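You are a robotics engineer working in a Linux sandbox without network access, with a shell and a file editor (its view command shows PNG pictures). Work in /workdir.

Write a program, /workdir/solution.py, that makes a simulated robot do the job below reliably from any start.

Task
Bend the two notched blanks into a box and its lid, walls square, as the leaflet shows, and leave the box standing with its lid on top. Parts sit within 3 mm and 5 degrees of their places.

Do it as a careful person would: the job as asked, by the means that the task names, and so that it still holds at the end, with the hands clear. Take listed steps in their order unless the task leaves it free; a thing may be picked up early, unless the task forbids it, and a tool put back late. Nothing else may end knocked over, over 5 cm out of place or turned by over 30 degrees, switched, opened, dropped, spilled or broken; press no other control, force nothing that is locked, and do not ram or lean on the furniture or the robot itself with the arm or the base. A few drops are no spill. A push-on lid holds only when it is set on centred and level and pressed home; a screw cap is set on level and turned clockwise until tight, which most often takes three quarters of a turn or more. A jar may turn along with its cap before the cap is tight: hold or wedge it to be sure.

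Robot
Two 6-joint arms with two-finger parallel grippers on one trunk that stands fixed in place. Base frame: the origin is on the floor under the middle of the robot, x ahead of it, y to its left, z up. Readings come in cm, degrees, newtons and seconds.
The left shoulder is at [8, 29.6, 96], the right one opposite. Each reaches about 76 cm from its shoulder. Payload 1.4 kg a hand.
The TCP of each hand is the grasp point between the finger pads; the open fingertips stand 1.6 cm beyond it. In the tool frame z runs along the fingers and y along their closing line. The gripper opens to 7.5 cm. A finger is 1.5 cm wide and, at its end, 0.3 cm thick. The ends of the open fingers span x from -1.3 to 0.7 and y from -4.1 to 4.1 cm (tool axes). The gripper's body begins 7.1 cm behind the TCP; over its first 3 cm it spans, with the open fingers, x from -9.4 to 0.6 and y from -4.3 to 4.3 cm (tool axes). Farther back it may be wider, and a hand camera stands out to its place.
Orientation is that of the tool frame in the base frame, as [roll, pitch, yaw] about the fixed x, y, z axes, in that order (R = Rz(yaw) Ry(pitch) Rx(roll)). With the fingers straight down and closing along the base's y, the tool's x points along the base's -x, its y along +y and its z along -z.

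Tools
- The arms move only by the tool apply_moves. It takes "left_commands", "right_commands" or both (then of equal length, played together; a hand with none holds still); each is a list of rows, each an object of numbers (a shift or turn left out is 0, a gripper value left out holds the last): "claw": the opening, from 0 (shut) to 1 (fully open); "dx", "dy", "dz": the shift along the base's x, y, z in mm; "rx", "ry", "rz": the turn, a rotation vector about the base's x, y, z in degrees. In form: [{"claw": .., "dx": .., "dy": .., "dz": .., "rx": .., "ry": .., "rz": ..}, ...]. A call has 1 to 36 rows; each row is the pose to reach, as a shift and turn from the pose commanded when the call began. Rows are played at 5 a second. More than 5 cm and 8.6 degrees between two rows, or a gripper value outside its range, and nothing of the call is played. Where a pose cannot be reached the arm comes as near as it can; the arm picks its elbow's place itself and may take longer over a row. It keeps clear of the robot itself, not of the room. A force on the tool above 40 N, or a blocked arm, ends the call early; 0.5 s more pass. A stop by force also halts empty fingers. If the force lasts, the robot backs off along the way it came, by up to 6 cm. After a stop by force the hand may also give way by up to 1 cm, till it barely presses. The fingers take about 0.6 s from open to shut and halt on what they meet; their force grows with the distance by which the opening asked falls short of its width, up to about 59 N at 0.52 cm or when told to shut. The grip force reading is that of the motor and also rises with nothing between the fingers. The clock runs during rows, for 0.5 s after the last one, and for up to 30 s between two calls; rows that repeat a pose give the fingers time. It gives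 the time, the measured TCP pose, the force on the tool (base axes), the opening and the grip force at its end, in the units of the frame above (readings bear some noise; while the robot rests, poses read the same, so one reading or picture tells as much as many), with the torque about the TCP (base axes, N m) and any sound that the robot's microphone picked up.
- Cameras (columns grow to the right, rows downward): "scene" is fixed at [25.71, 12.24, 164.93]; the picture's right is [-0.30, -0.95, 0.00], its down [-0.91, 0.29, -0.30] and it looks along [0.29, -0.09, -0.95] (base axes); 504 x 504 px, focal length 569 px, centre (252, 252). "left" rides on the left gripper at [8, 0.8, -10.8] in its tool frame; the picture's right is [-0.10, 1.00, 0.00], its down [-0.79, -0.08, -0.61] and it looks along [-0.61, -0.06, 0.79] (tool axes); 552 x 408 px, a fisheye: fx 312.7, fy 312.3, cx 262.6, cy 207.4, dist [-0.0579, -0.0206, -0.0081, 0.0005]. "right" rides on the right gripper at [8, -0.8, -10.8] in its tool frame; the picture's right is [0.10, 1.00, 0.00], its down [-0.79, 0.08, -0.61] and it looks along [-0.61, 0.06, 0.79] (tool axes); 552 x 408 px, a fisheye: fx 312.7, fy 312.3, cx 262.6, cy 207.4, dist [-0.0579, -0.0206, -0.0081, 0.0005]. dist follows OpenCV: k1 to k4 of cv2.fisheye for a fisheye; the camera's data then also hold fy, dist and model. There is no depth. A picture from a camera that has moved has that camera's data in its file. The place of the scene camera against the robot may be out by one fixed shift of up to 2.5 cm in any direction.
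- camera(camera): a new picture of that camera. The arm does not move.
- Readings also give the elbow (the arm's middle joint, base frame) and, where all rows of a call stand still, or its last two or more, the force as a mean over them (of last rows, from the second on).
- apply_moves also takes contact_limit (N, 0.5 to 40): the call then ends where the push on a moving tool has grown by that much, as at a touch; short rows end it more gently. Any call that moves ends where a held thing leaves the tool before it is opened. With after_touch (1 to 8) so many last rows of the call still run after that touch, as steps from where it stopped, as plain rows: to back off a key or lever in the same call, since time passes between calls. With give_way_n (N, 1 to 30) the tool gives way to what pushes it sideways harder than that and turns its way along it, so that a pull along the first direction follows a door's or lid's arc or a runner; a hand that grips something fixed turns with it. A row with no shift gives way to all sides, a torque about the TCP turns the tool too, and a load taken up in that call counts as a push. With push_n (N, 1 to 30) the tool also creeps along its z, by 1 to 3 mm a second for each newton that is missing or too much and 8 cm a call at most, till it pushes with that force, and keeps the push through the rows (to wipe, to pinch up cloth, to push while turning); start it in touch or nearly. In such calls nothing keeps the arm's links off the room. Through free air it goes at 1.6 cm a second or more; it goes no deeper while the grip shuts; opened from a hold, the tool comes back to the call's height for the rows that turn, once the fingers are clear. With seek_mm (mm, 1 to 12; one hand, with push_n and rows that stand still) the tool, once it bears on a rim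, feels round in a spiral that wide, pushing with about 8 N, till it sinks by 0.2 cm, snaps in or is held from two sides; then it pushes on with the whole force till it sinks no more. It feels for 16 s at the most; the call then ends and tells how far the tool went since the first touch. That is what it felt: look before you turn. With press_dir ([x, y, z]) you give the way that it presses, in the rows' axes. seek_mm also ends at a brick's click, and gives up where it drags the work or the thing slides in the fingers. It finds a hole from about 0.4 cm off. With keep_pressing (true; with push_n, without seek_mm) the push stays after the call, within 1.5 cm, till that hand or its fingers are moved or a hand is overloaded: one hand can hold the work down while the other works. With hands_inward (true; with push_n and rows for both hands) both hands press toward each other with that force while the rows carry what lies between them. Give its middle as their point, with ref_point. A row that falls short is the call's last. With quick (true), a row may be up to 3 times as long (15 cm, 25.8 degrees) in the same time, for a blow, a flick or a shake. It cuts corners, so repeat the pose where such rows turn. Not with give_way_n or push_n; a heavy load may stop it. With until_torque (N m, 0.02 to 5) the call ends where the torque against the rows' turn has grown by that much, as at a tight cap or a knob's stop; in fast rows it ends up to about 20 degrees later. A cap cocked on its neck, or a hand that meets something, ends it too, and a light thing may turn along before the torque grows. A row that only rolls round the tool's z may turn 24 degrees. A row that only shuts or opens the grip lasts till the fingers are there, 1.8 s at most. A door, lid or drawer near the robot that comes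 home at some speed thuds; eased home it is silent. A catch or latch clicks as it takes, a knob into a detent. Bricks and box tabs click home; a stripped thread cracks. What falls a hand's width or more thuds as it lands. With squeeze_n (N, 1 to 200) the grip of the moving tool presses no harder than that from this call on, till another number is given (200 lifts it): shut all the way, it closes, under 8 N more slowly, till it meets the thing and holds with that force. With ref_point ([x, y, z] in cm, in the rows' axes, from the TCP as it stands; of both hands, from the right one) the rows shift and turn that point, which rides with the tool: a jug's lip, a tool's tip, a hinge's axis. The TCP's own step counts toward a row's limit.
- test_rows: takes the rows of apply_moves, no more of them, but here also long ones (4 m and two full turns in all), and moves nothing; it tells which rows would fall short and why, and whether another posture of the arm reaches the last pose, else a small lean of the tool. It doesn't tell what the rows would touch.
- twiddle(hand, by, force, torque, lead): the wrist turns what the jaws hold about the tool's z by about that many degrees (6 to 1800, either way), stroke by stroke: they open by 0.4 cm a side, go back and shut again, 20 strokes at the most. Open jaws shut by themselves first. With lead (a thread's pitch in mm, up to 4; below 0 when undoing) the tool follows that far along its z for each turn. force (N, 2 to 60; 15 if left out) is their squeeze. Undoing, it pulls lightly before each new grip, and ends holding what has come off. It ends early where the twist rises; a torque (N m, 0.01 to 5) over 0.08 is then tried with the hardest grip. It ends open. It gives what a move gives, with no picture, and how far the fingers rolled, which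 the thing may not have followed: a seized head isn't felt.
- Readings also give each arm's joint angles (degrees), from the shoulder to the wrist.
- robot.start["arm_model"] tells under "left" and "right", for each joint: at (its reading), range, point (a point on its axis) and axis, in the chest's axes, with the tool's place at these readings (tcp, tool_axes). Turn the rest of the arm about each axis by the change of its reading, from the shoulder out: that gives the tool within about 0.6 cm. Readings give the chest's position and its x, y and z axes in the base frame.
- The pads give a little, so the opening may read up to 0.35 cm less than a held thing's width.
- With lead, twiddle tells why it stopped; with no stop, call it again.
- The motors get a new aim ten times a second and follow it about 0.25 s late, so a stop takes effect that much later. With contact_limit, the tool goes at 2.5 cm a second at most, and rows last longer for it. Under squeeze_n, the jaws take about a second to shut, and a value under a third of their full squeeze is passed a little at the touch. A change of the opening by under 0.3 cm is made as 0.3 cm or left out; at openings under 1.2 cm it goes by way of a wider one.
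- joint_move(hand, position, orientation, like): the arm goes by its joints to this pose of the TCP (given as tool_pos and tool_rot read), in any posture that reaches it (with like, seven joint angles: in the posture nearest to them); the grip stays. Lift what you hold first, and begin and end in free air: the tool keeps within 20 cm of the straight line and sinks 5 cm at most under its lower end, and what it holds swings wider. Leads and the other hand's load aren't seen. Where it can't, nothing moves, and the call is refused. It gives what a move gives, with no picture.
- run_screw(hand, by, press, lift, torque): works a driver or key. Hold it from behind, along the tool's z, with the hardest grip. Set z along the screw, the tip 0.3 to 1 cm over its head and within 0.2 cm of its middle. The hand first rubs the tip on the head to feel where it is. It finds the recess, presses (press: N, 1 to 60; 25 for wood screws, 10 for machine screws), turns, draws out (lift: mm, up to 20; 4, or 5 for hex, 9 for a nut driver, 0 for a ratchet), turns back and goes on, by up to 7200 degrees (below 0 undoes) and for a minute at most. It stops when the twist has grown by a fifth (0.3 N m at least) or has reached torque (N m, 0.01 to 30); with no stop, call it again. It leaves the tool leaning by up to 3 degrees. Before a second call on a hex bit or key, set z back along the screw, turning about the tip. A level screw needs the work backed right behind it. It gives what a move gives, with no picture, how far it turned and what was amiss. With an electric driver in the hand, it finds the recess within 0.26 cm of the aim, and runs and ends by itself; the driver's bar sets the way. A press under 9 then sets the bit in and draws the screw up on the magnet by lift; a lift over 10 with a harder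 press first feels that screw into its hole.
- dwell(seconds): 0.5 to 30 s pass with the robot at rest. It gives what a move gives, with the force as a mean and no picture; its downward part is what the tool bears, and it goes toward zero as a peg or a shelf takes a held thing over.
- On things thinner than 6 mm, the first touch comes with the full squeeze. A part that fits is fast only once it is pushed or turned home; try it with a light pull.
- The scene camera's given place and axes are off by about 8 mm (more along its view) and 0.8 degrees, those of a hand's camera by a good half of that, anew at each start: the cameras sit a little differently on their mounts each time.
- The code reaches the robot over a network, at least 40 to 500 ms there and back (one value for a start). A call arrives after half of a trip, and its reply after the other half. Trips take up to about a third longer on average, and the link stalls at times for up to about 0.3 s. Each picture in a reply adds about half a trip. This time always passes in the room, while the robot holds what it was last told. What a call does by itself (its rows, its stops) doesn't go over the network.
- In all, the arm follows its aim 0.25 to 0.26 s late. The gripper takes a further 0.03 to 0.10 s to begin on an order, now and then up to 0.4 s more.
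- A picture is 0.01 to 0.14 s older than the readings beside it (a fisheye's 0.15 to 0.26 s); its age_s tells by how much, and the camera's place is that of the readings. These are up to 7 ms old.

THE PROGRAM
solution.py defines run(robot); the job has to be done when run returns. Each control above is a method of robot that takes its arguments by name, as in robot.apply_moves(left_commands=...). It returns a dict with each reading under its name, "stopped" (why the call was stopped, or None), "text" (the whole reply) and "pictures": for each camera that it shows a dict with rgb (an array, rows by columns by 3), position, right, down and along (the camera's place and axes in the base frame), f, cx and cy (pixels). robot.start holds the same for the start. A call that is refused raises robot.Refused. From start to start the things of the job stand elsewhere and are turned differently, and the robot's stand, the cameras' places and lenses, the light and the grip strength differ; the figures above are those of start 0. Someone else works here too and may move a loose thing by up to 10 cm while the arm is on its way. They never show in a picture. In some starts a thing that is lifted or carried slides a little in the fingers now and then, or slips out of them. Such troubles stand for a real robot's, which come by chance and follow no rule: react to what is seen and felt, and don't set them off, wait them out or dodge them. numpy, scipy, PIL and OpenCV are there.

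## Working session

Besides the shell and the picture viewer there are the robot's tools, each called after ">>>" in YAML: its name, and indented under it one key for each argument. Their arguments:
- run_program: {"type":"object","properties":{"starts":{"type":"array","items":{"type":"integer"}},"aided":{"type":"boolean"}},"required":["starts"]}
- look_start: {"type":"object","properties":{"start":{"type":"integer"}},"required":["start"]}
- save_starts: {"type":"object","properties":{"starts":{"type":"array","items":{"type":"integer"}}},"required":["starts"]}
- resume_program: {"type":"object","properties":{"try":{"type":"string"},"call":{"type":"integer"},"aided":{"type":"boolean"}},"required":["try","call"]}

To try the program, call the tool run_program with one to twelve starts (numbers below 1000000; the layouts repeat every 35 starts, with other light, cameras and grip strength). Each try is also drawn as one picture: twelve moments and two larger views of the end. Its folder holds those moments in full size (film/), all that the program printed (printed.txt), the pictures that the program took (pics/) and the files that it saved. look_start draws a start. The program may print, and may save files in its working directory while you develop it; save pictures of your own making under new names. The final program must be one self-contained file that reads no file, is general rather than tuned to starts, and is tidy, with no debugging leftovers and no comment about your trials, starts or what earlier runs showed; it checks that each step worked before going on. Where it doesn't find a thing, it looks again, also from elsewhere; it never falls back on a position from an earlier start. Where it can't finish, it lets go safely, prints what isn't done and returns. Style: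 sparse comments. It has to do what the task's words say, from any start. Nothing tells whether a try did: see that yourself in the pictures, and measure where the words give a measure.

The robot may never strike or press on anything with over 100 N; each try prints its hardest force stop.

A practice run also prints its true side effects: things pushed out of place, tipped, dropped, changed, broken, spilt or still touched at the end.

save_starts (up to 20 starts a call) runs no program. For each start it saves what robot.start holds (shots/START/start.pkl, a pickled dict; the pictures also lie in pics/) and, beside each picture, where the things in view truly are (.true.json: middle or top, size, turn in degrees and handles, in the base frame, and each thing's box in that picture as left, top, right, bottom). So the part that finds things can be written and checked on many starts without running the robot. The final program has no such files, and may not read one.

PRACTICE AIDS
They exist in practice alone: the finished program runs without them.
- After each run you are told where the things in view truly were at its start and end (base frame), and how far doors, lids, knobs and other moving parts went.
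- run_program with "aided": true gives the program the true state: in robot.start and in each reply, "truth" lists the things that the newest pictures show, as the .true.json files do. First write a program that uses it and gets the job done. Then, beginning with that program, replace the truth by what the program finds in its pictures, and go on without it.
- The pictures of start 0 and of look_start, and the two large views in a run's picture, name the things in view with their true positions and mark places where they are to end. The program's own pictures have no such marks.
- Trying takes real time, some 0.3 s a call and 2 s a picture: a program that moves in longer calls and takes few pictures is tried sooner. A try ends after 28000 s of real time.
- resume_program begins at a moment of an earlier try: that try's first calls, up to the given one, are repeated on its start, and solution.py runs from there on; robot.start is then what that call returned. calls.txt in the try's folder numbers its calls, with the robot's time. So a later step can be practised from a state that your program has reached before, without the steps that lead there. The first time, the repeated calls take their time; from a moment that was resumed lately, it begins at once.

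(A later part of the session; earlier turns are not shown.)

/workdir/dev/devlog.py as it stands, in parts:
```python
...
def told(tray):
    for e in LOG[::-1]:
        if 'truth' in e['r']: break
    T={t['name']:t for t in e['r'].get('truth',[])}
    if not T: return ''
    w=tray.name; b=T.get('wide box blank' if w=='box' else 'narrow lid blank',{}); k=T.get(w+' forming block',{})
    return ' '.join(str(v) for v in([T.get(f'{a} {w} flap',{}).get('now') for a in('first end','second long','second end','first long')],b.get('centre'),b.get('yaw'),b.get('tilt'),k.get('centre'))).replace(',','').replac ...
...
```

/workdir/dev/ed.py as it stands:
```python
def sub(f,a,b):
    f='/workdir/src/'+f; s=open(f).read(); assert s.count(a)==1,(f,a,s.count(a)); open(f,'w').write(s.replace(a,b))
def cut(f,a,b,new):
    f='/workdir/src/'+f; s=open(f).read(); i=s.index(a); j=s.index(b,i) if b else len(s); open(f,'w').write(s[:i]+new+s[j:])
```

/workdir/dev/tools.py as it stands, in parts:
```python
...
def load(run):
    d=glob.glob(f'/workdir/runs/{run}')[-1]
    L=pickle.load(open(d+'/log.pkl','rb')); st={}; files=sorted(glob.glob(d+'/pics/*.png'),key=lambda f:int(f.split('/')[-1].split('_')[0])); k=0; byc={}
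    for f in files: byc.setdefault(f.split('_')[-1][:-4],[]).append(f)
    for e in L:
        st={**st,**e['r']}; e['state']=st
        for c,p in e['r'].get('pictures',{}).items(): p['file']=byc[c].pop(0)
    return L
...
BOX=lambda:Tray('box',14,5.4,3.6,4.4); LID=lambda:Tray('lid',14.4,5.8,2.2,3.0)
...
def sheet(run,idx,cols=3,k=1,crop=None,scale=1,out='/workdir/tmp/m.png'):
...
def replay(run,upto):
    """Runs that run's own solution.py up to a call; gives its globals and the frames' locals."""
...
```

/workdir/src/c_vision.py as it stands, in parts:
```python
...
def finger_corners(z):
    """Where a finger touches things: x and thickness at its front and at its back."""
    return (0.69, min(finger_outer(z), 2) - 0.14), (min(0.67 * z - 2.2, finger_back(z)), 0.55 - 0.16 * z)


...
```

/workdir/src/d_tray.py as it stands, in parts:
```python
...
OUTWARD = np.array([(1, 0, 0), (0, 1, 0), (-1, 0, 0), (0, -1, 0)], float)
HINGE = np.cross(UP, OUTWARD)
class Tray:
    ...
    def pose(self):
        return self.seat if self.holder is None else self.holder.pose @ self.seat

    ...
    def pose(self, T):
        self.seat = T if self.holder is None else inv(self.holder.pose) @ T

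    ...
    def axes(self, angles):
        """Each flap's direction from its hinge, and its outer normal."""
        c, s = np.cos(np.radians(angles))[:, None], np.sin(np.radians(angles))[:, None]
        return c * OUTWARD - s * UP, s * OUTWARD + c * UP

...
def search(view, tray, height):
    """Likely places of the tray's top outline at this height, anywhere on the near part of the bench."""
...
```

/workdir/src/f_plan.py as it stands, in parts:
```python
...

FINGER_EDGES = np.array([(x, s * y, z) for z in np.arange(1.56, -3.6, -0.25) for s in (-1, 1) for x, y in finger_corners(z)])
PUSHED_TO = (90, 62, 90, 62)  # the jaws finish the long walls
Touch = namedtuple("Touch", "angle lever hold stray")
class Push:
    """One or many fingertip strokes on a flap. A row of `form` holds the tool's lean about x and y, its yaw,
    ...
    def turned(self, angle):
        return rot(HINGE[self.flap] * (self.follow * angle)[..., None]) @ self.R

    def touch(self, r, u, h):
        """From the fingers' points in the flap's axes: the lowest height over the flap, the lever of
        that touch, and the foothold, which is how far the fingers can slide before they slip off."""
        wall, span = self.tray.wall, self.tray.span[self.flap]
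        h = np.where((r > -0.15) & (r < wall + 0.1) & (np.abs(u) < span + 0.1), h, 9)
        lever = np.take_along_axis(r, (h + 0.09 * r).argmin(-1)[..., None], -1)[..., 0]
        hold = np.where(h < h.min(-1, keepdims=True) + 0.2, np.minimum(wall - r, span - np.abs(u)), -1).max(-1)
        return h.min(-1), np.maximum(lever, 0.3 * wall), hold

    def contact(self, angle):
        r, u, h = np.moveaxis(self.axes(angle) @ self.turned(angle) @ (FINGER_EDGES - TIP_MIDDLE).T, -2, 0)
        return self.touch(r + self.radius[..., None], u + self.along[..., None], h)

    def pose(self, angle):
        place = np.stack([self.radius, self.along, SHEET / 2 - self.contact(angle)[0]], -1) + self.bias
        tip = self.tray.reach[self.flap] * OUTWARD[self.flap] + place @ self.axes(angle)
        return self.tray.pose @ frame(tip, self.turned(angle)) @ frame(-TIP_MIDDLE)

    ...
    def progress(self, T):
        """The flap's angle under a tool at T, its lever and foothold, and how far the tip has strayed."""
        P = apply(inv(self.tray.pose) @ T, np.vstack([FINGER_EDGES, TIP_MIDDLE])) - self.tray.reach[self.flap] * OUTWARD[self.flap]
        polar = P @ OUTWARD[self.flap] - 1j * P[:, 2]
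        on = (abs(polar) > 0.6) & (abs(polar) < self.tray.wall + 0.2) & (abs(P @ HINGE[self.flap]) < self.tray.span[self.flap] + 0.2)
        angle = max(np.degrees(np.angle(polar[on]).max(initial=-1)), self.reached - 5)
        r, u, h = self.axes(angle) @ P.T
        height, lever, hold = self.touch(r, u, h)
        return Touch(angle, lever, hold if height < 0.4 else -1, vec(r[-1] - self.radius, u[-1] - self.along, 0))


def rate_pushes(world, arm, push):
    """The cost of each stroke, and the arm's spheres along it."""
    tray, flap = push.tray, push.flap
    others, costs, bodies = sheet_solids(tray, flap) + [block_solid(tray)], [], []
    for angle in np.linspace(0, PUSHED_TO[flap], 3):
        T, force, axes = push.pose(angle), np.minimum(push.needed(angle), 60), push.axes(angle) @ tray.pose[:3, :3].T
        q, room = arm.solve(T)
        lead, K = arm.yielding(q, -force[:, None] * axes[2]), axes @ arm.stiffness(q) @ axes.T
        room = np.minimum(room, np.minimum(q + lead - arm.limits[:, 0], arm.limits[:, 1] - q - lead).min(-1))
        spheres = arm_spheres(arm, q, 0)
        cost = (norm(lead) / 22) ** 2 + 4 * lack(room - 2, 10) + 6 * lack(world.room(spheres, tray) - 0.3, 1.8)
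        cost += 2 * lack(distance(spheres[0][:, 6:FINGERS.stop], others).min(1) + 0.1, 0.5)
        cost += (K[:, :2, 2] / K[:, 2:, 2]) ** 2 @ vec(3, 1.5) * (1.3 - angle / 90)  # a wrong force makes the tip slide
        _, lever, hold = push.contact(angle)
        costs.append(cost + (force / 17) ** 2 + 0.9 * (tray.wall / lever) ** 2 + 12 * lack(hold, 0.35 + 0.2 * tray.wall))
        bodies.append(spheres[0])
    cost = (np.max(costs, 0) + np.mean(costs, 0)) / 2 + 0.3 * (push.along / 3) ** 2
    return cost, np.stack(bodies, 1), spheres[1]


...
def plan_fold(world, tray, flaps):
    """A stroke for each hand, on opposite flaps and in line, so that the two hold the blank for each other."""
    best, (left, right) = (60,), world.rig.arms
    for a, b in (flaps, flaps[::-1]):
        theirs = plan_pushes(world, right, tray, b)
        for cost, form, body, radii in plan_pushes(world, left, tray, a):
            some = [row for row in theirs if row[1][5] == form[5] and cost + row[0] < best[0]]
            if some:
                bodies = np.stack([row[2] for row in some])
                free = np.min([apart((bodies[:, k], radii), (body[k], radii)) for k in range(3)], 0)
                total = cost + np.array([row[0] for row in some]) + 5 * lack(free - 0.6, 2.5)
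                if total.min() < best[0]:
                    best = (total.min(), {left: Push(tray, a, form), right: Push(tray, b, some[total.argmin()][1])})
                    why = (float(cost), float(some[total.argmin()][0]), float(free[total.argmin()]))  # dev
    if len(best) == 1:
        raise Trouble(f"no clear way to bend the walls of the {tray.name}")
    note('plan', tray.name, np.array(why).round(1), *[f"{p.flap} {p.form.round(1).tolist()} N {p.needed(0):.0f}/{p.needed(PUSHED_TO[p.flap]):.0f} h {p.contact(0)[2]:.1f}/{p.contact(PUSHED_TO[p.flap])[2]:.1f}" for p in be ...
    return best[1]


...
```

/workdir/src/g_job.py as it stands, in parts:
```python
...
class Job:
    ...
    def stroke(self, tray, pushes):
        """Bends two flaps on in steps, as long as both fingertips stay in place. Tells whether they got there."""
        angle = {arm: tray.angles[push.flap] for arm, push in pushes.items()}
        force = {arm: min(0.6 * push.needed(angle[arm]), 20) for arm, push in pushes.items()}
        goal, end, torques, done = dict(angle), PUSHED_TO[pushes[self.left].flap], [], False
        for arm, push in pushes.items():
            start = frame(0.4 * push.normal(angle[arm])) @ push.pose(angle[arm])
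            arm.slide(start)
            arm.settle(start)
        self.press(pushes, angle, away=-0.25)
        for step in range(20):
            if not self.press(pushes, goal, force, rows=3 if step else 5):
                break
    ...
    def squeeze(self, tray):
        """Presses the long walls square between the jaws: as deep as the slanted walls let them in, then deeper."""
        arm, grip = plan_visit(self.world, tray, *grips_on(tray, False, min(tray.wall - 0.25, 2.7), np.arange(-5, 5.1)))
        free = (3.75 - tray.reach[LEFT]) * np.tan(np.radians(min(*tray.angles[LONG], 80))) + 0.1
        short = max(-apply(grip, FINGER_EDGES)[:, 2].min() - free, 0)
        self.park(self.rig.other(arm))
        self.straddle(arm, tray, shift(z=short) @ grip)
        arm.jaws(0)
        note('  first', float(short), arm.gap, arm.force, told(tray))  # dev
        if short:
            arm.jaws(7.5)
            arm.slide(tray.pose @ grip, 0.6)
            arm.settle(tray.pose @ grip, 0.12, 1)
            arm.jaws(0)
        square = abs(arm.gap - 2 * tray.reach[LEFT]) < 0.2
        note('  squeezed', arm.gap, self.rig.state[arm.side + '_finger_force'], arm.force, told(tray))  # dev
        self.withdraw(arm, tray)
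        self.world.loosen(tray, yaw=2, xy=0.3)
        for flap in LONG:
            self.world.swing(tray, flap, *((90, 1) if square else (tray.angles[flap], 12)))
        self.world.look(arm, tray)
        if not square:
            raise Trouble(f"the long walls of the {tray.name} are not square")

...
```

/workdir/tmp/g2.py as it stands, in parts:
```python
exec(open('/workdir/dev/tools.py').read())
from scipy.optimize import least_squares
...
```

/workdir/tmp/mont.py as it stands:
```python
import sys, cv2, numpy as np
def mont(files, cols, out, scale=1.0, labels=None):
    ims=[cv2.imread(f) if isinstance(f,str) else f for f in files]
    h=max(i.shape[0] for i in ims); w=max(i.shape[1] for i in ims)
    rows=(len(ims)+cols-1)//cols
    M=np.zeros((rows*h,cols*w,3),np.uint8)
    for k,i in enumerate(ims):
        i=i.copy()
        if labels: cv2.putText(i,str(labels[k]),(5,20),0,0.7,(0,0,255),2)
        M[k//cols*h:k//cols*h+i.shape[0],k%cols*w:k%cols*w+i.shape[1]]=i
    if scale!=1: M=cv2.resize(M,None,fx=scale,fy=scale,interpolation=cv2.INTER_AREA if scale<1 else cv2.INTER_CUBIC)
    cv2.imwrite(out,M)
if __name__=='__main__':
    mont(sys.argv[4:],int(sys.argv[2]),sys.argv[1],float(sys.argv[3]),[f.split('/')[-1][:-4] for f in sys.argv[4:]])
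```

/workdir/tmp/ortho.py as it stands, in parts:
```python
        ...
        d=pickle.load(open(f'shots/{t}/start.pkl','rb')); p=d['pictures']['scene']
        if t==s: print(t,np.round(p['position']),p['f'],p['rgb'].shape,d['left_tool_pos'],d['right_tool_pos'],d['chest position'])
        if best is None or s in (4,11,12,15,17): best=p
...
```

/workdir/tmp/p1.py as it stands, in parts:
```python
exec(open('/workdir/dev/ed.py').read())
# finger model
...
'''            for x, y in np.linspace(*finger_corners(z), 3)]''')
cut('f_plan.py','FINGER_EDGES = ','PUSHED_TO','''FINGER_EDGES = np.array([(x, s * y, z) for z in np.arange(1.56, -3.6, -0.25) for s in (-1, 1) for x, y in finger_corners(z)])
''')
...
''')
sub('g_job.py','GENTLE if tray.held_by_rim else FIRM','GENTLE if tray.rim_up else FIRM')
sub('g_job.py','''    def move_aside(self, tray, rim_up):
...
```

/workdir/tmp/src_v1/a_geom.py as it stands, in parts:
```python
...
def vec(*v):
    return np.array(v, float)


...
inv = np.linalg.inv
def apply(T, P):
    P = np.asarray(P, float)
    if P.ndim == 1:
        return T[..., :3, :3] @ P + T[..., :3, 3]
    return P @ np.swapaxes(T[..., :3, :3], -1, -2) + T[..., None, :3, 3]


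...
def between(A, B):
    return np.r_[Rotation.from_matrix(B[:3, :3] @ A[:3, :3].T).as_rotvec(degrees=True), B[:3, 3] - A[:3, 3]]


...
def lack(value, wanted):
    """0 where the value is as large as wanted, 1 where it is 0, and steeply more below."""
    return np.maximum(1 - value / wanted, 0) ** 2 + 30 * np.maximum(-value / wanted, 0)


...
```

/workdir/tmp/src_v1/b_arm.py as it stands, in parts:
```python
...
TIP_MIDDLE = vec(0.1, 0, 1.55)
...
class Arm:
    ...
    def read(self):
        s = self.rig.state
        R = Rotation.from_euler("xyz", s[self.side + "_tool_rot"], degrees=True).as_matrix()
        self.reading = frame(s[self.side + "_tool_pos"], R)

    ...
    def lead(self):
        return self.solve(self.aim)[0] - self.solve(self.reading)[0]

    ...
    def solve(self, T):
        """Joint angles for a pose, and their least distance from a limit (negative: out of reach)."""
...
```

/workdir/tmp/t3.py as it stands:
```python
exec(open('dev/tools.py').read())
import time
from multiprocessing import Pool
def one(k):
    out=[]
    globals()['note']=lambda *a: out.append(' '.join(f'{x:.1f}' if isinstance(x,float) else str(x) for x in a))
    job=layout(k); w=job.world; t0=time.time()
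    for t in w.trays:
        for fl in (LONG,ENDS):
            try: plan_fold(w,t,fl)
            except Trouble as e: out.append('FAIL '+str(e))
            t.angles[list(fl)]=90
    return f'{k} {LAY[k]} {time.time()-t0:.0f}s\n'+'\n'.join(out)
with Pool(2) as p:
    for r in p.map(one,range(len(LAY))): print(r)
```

```bash
cd /workdir; cat > tmp/h1.py <<'E'
exec(open('/workdir/dev/tools.py').read())
L=load('028_start8')
for i in range(189,202):
    e=L[i]; T={t['name']:t for t in e['r'].get('truth',[])}; b=T.get('narrow lid blank',{}); s=e['state']
    print(i,e['name'][:5],s['right_tool_pos'],s['right_tool_rot'],s['right_finger_gap'],s['right_finger_force'],s['right_force'],b.get('centre'),b.get('tilt'),[T.get(f'{a} long lid flap',{}).get('now') for a in('second','first')])
import io,contextlib
for run,calls in (('028_start1',(124,132,161)),('028_start6',(115,241,268,295))):
  for c in calls:
    with contextlib.redirect_stdout(io.StringIO()): G,F=replay(run,c)
    f=F['stroke']; tray=f['tray']
    for arm,p in f['pushes'].items():
        t=p.progress(arm.pose); d=between(p.pose(t.angle),arm.pose); A=p.axes(t.angle)@tray.pose[:3,:3].T
        P=apply(inv(tray.pose)@arm.pose,G['FINGER_EDGES'])-tray.reach[p.flap]*OUTWARD[p.flap]
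        print(run,c,arm.side[0],p.flap,'ang %.0f r %.1f'%(t.angle,t.lever),'rot err hinge %.1f'%(d[:3]@tray.pose[:3,:3]@HINGE[p.flap]),d[:3].round(),'lead',arm.lead.round(),'room %.0f'%arm.solve(arm.aim)[1])
E
time python3 tmp/h1.py
```

```text
189 apply [48.63, -7.94, 81.65] [-179.2, 8.0, 168.0] 7.5 0.0 [0.4, 0.7, 1.1] [49.4, -8.0, 79.0] 180 [58.2, 68.3]
190 apply [48.38, -7.74, 81.42] [-178.8, 7.5, 168.5] 7.5 0.1 [-2.6, -2.3, -0.3] [49.4, -8.0, 79.0] 180 [58.2, 68.3]
191 apply [48.18, -7.85, 81.23] [-178.5, 7.2, 168.5] 7.5 0.0 [2.4, 1.6, -1.1] [49.4, -8.0, 79.0] 180 [58.2, 68.3]
192 apply [48.16, -7.9, 81.27] [-178.7, 7.3, 168.6] 7.5 0.1 [2.9, 1.6, 0.6] [49.4, -8.0, 79.0] 180 [58.2, 68.3]
193 apply [48.67, -7.89, 79.37] [-179.1, 7.9, 168.4] 7.5 0.0 [-3.0, -1.0, 0.8] [49.4, -8.0, 79.2] 177 [58.2, 68.3]
194 apply [48.59, -7.69, 79.24] [-179.6, 8.2, 168.5] 7.5 0.0 [3.4, 1.5, 3.1] [49.4, -8.0, 79.1] 178 [58.2, 68.3]
195 apply [48.58, -7.61, 79.68] [-179.7, 8.0, 168.2] 6.21 52.3 [2.5, -0.2, 9.2] [49.3, -8.0, 79.1] 178 [64.7, 89.8]
196 apply [48.35, -7.69, 79.32] [-179.4, 7.6, 168.3] 7.5 0.1 [-0.6, -0.9, 1.7] [49.3, -8.0, 79.0] 180 [64.7, 89.9]
197 apply [48.57, -7.77, 79.02] [-179.3, 7.7, 168.2] 7.5 0.0 [-0.1, 0.0, 1.1] [49.3, -8.0, 79.0] 180 [64.7, 89.9]
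198 apply [48.45, -7.74, 78.81] [-179.1, 7.7, 168.2] 7.5 0.0 [0.7, -0.2, 1.0] [49.3, -8.0, 79.3] 176 [64.7, 89.9]
199 apply [48.52, -7.66, 78.79] [-179.2, 7.6, 168.3] 5.71 53.8 [4.1, 1.8, 1.8] [49.4, -8.0, 79.8] 164 [73.4, 103.7]
200 apply [48.44, -7.76, 78.67] [-178.9, 7.5, 168.3] 7.5 0.1 [1.9, 0.1, -0.2] [49.4, -8.0, 79.8] 165 [73.4, 103.5]
201 apply [48.56, -7.81, 82.15] [-178.9, 7.4, 168.2] 7.5 0.0 [0.1, 0.2, -1.0] [49.4, -8.0, 79.8] 165 [73.4, 103.5]
028_start1 124 l 0 ang 71 r 2.9 rot err hinge -0.7 [-2. -1. -0.] lead [ 0.  1. -1.  6.  0. -1.] room 12
028_start1 124 r 2 ang 67 r 2.7 rot err hinge 1.1 [ 0. -1.  0.] lead [-1.  0. -0. -2.  2. -1.] room 47
028_start1 132 l 0 ang 76 r 2.7 rot err hinge 0.3 [-3.  0. -1.] lead [ 0.  1. -1. 15. -1. -3.] room 12
028_start1 132 r 2 ang 91 r 2.6 rot err hinge -0.2 [1. 0. 0.] lead [-1. -0. -1. -3.  4. -2.] room 36
028_start1 161 l 0 ang 78 r 1.7 rot err hinge 0.4 [-2.  0. -1.] lead [ 0.  1.  0. 15. -2. -3.] room 12
028_start1 161 r 2 ang 90 r 2.6 rot err hinge 0.6 [ 0. -1. -0.] lead [-1. -0. -0. -4.  4. -2.] room 35
028_start6 115 l 2 ang 90 r 2.8 rot err hinge -0.1 [0. 0. 0.] lead [-0.  0. -1. -7.  3. -2.] room 10
028_start6 115 r 0 ang 89 r 2.1 rot err hinge 0.5 [1. 0. 0.] lead [ 1.  1. -1. 13. -9.  4.] room 10
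028_start6 241 l 2 ang 77 r 1.4 rot err hinge -0.6 [-1.  1. -0.] lead [-0.  0. -0. -9.  5. -3.] room 52
028_start6 241 r 0 ang 67 r 0.7 rot err hinge -0.3 [ 1. -1.  0.] lead [ 0.  1.  0. 11. -4.  3.] room 46
028_start6 268 l 2 ang 85 r 1.7 rot err hinge 1.0 [-0. -1.  1.] lead [ -1.  -0.  -1. -12.   6.  -4.] room 49
028_start6 268 r 0 ang 75 r 1.8 rot err hinge -0.2 [ 0. -0. -0.] lead [ 1.  1.  0. 14. -6.  3.] room 46
028_start6 295 l 2 ang 92 r 1.7 rot err hinge -1.7 [-0.  2.  0.] lead [ -1.  -0.  -1. -12.   6.  -4.] room 49
028_start6 295 r 0 ang 85 r 1.8 rot err hinge 0.1 [0. 0. 0.] lead [ 1.  1.  0. 15. -7.  4.] room 46
real	3m53.477s
user	5m23.678s
sys	0m2.211s
```

```bash
cd /workdir; cat > tmp/h2.py <<'E'
exec(open('/workdir/dev/tools.py').read())
t=BOX(); t.pose=np.eye(4)
p=Push(t,0,vec(-16.3,-8,92.7,.2,3,0))
for a in (78,90):
    P=apply(p.pose(a),FINGER_EDGES)-vec(7,0,0); print(a,p.contact(a)); print(P[:,0].reshape(-1,4)[:14:2].T.round(2)); print(P[:,2].reshape(-1,4)[:14:2].T.round(2)[:2])
L=load('028_start1'); sheet(L,[131,160,264,267],2,k=2,crop=(40,330,90,450),scale=.8)
E
python3 tmp/h2.py
```

```text
78 (np.float64(-0.4802455636905482), np.float64(1.8062938902596666), np.float64(0.836986340615751))
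[[1.32 1.47 1.62 1.77 1.91 2.06 2.27]
 [1.29 1.4  1.51 1.61 1.72 1.82 1.92]
 [1.05 1.03 1.   0.98 0.95 0.93 0.84]
 [0.7  0.65 0.6  0.55 0.49 0.44 0.38]]
[[-2.7  -2.24 -1.77 -1.31 -0.85 -0.38  0.07]
 [-3.22 -2.84 -2.47 -2.09 -1.72 -1.34 -0.99]]
90 (np.float64(-0.5618238143932864), np.float64(1.884365235780313), np.float64(0.836986340615751))
[[ 0.8   0.96  1.13  1.3   1.47  1.63  1.86]
 [ 0.75  0.87  0.99  1.11  1.23  1.36  1.47]
 [ 0.53  0.52  0.52  0.52  0.51  0.51  0.44]
 [ 0.16  0.12  0.09  0.05  0.02 -0.02 -0.06]]
[[-2.88 -2.42 -1.97 -1.51 -1.05 -0.6  -0.15]
 [-3.4  -3.03 -2.66 -2.29 -1.92 -1.55 -1.19]]
```

View /workdir/tmp/m.png

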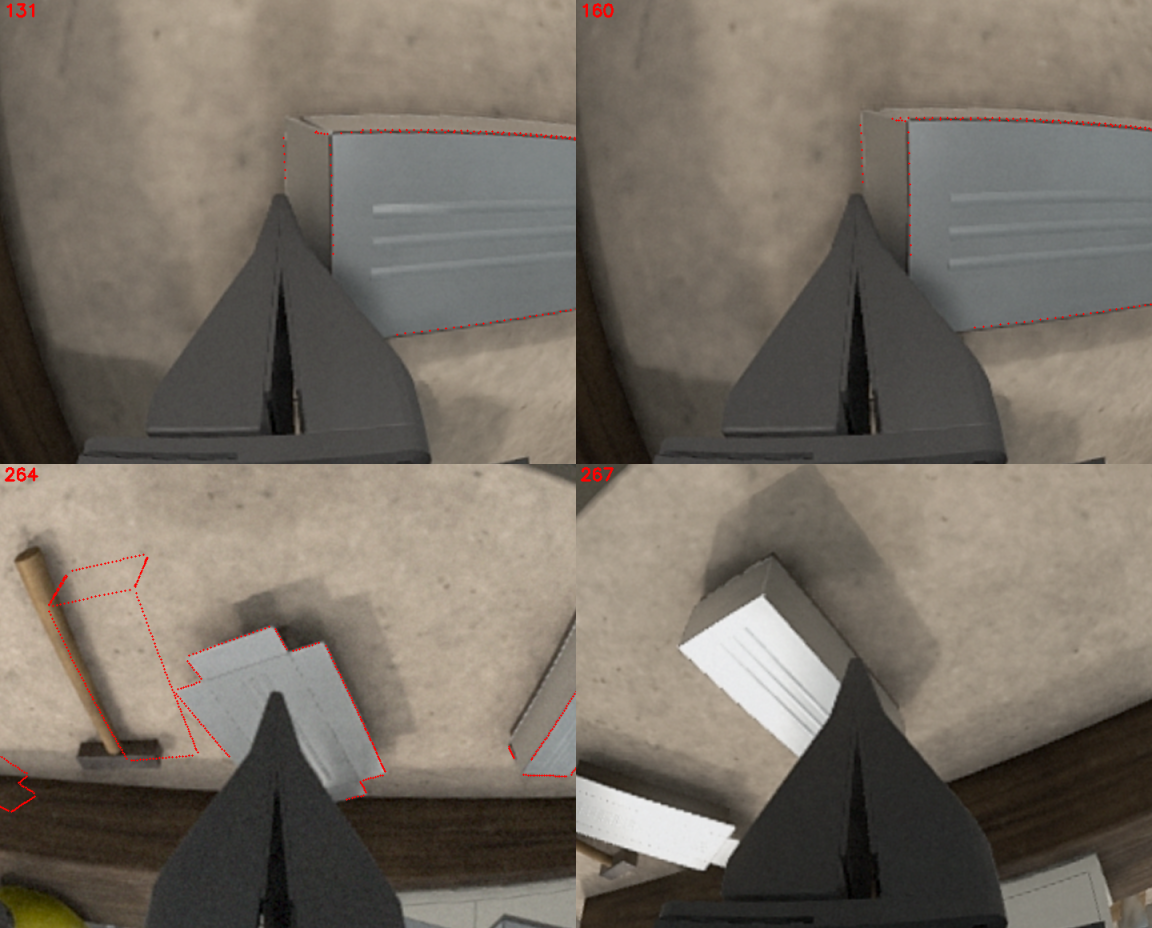

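```bash
cd /workdir; cat > tmp/p2.py <<'E'
exec(open('/workdir/dev/ed.py').read())
cut('f_plan.py','FINGER_EDGES = ','PUSHED_TO','''FINGER_SKIN = np.array([(x, s * y, z) for z in np.r_[1.56:0:-0.25, -0.3:-3.6:-0.4] for s in (-1, 1)
                        for x, y in np.linspace(*finger_corners(z), int(3.2 - 1.1 * min(z, 1)))])
''')
cut('f_plan.py','    def touch(self, r, u, h):','    def pose(self, angle):','''    def touch(self, r, u, h, tilt=5, slack=0.2):
        """From the fingers' points in the flap's axes: the lowest height over the flap; the lever of that touch,
        should the hand tilt so far toward the hinge; and how far the fingers can slide before they slip off."""
        wall, span = self.tray.wall, self.tray.span[self.flap]
        h = np.where((r > -0.15) & (r < wall + 0.1) & (np.abs(u) < span + 0.1), h, 9)
        lever = np.take_along_axis(r, (h + np.radians(tilt) * r).argmin(-1)[..., None], -1)[..., 0]
        hold = np.where(h < h.min(-1, keepdims=True) + slack, np.minimum(wall - r, span - np.abs(u)), -1).max(-1)
        return h.min(-1), np.maximum(lever, 0.3 * wall), hold

    def contact(self, angle, tilt=5):
        r, u, h = np.moveaxis(self.axes(angle) @ self.turned(angle) @ (FINGER_SKIN - TIP_MIDDLE).T, -2, 0)
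        return self.touch(r + self.radius[..., None], u + self.along[..., None], h, tilt)

''')
sub('f_plan.py','np.vstack([FINGER_EDGES, TIP_MIDDLE])','np.vstack([FINGER_SKIN, TIP_MIDDLE])')
sub('f_plan.py','on = (abs(polar) > 0.6) &','on = (abs(polar) > 0.45 * self.tray.wall) &')
sub('f_plan.py','height, lever, hold = self.touch(r, u, h)','height, lever, hold = self.touch(r, u, h, slack=0.33)')
sub('f_plan.py','''        _, lever, hold = push.contact(angle)
        costs.append(cost + (force / 17) ** 2 + 0.9 * (tray.wall / lever) ** 2 + 12''','''        cost += sum(0.4 * (tray.wall / push.contact(angle, tilt)[1]) ** 2 for tilt in (0, 8, 16))
        costs.append(cost + (force / 17) ** 2 + 12''')
sub('f_plan.py','lack(hold, 0.35 + 0.2 * tray.wall)','lack(push.contact(angle)[2], 0.35 + 0.2 * tray.wall)')
sub('f_plan.py','''h {p.contact(0)[2]:.1f}/{p.contact(PUSHED_TO[p.flap])[2]:.1f}"''','''m {max([m for m in range(-12, 32, 2) if p.contact(PUSHED_TO[p.flap], m)[1] > 0.6 * tray.wall], default=-99)}"''')
sub('g_job.py','FINGER_EDGES','FINGER_SKIN')
E
python3 tmp/p2.py; cat > tmp/t3s.sh <<'E'
cd /workdir; python3 tmp/t3.py > tmp/t3b.txt
python3 - <<'F'
import re
for l in open('/workdir/tmp/t3b.txt'):
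    if l.startswith('plan'):
        c=re.search(r'\[(.*?)\]',l)[1].split(); m=re.findall(r' m (\S+)',l); n=re.findall(r' N (\S+)',l)
        print('| %s %s g%s m%s,%s N%s'%(c[0],c[1],c[2],m[0],m[1],max(int(x) for v in n for x in v.split('/'))),end=' ')
    elif l.startswith('FAIL'): print('| FAIL',end=' ')
    else: print('\n'+l.split()[0],l.split()[-1],end=' ')
F
E
bash tmp/t3s.sh
```

```text
0 20s | 3.4 3.7 g3.9 m30,20 N17 | 7.7 2.8 g2.9 m-99,30 N9 | 6.5 5.1 g3.1 m30,30 N29 | 3.4 8.8 g4.3 m24,-99 N18 
1 20s | 3.4 3.5 g3.8 m30,30 N18 | 2.8 9. g4.3 m30,30 N9 | 6.2 6.5 g7.6 m30,30 N29 | 9.6 3.6 g9.7 m-99,30 N18 
2 23s | 3.4 3.4 g4.4 m30,30 N18 | 8.2 2.7 g7.2 m-10,30 N12 | 6.2 5. g2.9 m24,30 N27 | 3.4 8.4 g4.4 m20,22 N15 
3 20s | 3.6 3.8 g3.4 m30,30 N18 | 3.1 5.8 g5.8 m30,2 N10 | 6.1 5.2 g5.4 m30,30 N30 | 3.5 3.9 g9.6 m30,16 N12 
4 18s | 3.6 4.2 g6.2 m30,22 N17 | 6.2 2.7 g6.6 m0,16 N10 | 6. 5.9 g6.6 m22,30 N30 | 3.5 9.9 g4.6 m26,-99 N17 
5 18s | 3.5 3.6 g3.4 m30,30 N18 | 5.9 2.7 g3.5 m30,22 N8 | 5.9 5.9 g4.3 m22,30 N30 | 3.5 14.3 g3.7 m26,-99 N20 
6 20s | 3.7 3.9 g4.2 m30,30 N18 | 2.9 8.2 g5.3 m30,-8 N10 | 5.8 5.9 g2.8 m20,30 N29 | 3.6 11.3 g3.6 m30,-99 N17 
7 17s | 3.5 3.6 g5. m30,30 N18 | 2.8 5.9 g5.9 m30,-99 N9 | 5.9 5.6 g4.9 m22,30 N31 | 3.6 8.1 g7.9 m26,-99 N18 
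8 18s | 3.4 3.6 g5.1 m30,30 N18 | 2.9 5.8 g4.7 m30,2 N10 | 5.9 5.6 g2.9 m22,30 N31 | 3.4 7.9 g3.8 m22,0 N18 
9 17s | 3.2 4.3 g4.2 m30,30 N17 | 5.6 2.9 g8.6 m-12,30 N9 | 6.1 6.2 g3.4 m30,22 N31 | 14.5 3.6 g5.4 m-99,24 N19 
10 17s | 3.5 3.7 g4.1 m30,30 N18 | 5.3 2.8 g7.3 m0,30 N10 | 6.5 5.2 g2.8 m30,30 N28 | 3.4 7.8 g6.3 m18,-99 N16 
11 20s | 3.5 3.6 g3.1 m30,16 N19 | 2.8 5.6 g5. m30,8 N7 | 6.3 6.2 g4.8 m30,30 N31 | 8.2 3.8 g9.1 m20,26 N17 
12 20s | 3.4 3.7 g6.1 m30,30 N19 | 12.2 2.6 g2.7 m-99,30 N18 | 5.9 5.7 g3.1 m22,30 N28 | 3.6 10.9 g3.6 m30,-99 N16 
13 22s | 3.6 4.5 g5.6 m30,30 N18 | 5.8 2.8 g4.3 m-99,30 N10 | 6.3 5.2 g3.2 m16,30 N28 | 3.7 3.7 g8. m30,18 N12 
14 19s | 3.6 3.6 g6. m30,30 N18 | 2.8 4.5 g7.7 m30,18 N8 | 5.8 6.1 g5.1 m30,30 N30 | 3.6 3.5 g7.2 m16,30 N13 
15 22s | 3.6 3.6 g4.8 m30,30 N18 | 2.8 3.3 g10.9 m30,16 N7 | 6.1 5.7 g3. m22,30 N28 | 3.5 8.3 g6.4 m30,26 N14 
16 21s | 3.5 3.5 g6.1 m30,30 N19 | 5. 2.8 g7.1 m10,30 N8 | 6.2 5.9 g7.5 m30,30 N30 | 6.8 3.6 g7.7 m8,30 N13 
17 24s | 3.6 3.4 g4.5 m30,30 N17 | 2.9 8.2 g3.2 m30,-6 N10 | 5.9 5.6 g3.7 m22,30 N28 | 3.4 4.1 g6.1 m28,20 N13 
18 22s | 3.5 3.6 g3.5 m30,30 N18 | 3.3 6. g6.4 m26,8 N7 | 6. 5.5 g3.4 m22,30 N28 | 3.6 10.8 g3.3 m30,-99 N17 
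19 22s | 3.6 3.6 g7.2 m30,30 N18 | 3.1 8.4 g6.1 m30,28 N9 | 5.7 6.2 g4.4 m30,30 N29 | 8.5 3.6 g7.5 m-99,30 N18 
20 18s | 3.8 5. g8.2 m30,30 N17 | 2.8 6.6 g9.7 m18,-99 N9 | 6. 6.1 g3.1 m30,22 N28 | 8.2 3.6 g8.4 m30,30 N15 
21 18s | 3.4 4.9 g3.7 m30,30 N17 | 5.5 3.2 g7.4 m-12,20 N9 | 6.2 6.7 g4.8 m30,30 N32 | 7.9 3.5 g11.7 m-10,26 N18 
```

```bash
cd /workdir; sed -i 's/^PUSHED_TO = (90, 62, 90, 62)/PUSHED_TO = (62, 62, 90, 62)/' src/f_plan.py; sed -i 's/for fl in (LONG,ENDS):/for fl in (LONG,ENDS):\n            if fl is LONG and len(sys.argv)>1: t.angles[fl]=90; continue/' tmp/t3.py; sed -i 's#tmp/t3.py >#tmp/t3.py $1 >#' tmp/t3s.sh; bash tmp/t3s.sh e; grep -A2 -E "^(1|5|9|10|12|21) " tmp/t3b.txt | grep plan | cut -c1-170
```

```text
0 9s | 3.8 2.8 g3.7 m16,22 N7 | 3.3 4.6 g6.4 m26,20 N14 
1 10s | 4.1 2.5 g3.6 m16,30 N8 | 6.8 3.6 g3.6 m16,30 N14 
2 12s | 3.8 2.7 g3.3 m18,28 N8 | 3.3 4.8 g5.3 m24,16 N12 
3 10s | 3.7 3. g2.8 m16,18 N7 | 3.5 3.3 g7.8 m30,20 N12 
4 9s | 3.6 2.8 g4.1 m16,22 N7 | 3.5 6. g4.4 m30,4 N14 
5 9s | 4.2 2.7 g3.4 m20,20 N9 | 6.8 3.5 g3.2 m6,30 N14 
6 10s | 2.8 3.5 g8.8 m30,16 N7 | 3.6 8.2 g3.3 m30,8 N13 
7 9s | 2.7 4.8 g4.8 m30,16 N7 | 3.2 4.3 g3.1 m20,16 N12 
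8 9s | 4.4 2.7 g3.2 m-4,22 N9 | 3.1 4. g3.6 m26,24 N12 
9 9s | 3.6 2.8 g10.5 m28,18 N7 | 9. 3.6 g4.7 m-4,24 N18 
10 9s | 4. 2.9 g10.1 m20,30 N7 | 3.3 3.9 g3.8 m20,18 N12 
11 11s | 2.6 3.2 g5.5 m22,20 N7 | 4.1 3.6 g11.4 m22,24 N13 
12 10s | 5.9 2.7 g2.6 m8,30 N7 | 3.4 5.4 g5.6 m26,10 N12 
13 9s | 3.6 2.7 g3.1 m16,30 N7 | 3.7 3.5 g7. m30,22 N12 
14 10s | 2.7 3.8 g5.4 m30,26 N7 | 3.6 3.5 g7.3 m18,30 N13 
15 10s | 2.8 3.1 g14.4 m30,26 N7 | 3.5 4. g8.5 m30,20 N12 
16 10s | 3.3 2.7 g3.3 m20,30 N7 | 3.3 4.2 g2.6 m20,16 N13 
17 12s | 2.8 3.8 g6.2 m30,16 N7 | 3.3 3.6 g3.5 m30,20 N13 
18 10s | 2.9 3.6 g3.1 m30,20 N7 | 3.5 7.3 g3.9 m30,8 N14 
19 10s | 4.4 3. g2.5 m16,18 N7 | 3.8 3.6 g5.6 m20,30 N13 
20 9s | 2.8 5.9 g10.2 m18,18 N7 | 4.7 3.5 g7.6 m16,30 N14 
21 8s | 3.5 3.2 g10.5 m24,20 N7 | 5.3 3.5 g4.2 m16,26 N14 plan box [4.1 2.5 3.6] 0 [-11.5, -3.6, 87.5, 0.0, 2.7, -0.8] N 8/7 m 16 2 [4.5, -16.2, 93.0, 0.4, 2.8, -0.8] N 6/7 m 30
plan lid [6.8 3.6 3.6] 0 [-33.6, -40.4, -13.6, 0.5, 1.8, 1.9] N 14/12 m 16 2 [18.2, -20.2, 87.0, 0.4, 1.6, 1.9] N 12/12 m 30
plan box [4.2 2.7 3.4] 0 [-41.4, -14.2, 14.4, -0.1, 3.3, 1.7] N 7/9 m 20 2 [19.3, 3.3, 111.7, 0.4, 3.0, 1.7] N 7/6 m 20
plan lid [6.8 3.5 3.2] 0 [-40.0, -27.9, 2.1, 0.3, 2.0, 1.9] N 14/11 m 6 2 [14.1, -6.4, 102.3, 0.5, 1.7, 1.9] N 12/12 m 30
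plan box [ 3.6  2.8 10.5] 0 [-18.3, -3.5, 78.3, 0.2, 2.7, 0.0] N 7/6 m 28 2 [22.6, -9.1, 111.2, 0.2, 3.0, 0.0] N 6/6 m 18
plan lid [9.  3.6 4.7] 0 [-31.6, -13.7, -86.9, -0.1, 1.8, 1.9] N 12/18 m -4 2 [21.6, -4.8, 112.0, 0.3, 1.8, 1.9] N 12/11 m 24
plan box [ 4.   2.9 10.1] 0 [-45.8, -5.7, -55.9, 0.1, 3.0, 0.8] N 7/6 m 20 2 [4.7, -14.4, 101.1, 0.3, 2.9, 0.8] N 7/7 m 30
plan lid [3.3 3.9 3.8] 2 [-22.2, -9.8, -99.8, 0.2, 1.8, 1.0] N 11/11 m 20 0 [33.6, -2.8, 42.4, 0.0, 2.0, 1.0] N 12/10 m 18
plan box [5.9 2.7 2.6] 0 [-2.1, -13.7, -89.7, 0.1, 2.9, 0.0] N 7/7 m 8 2 [20.5, -11.8, 106.9, 0.4, 2.9, 0.0] N 7/7 m 30
plan lid [3.4 5.4 5.6] 2 [-26.7, -0.2, -117.1, 0.4, 1.9, -1.0] N 12/11 m 26 0 [22.1, -6.7, 92.2, 0.1, 1.8, -1.0] N 12/10 m 10
plan box [ 3.5  3.2 10.5] 0 [-19.4, -2.4, 58.3, 0.1, 3.1, 1.7] N 7/7 m 24 2 [7.0, -22.3, 115.4, 0.1, 2.8, 1.7] N 5/7 m 20
plan lid [5.3 3.5 4.2] 0 [-33.7, -16.1, 17.6, 0.2, 2.1, 1.9] N 14/11 m 16 2 [11.0, -10.4, -78.2, 0.4, 2.0, 1.9] N 10/11 m 26
```

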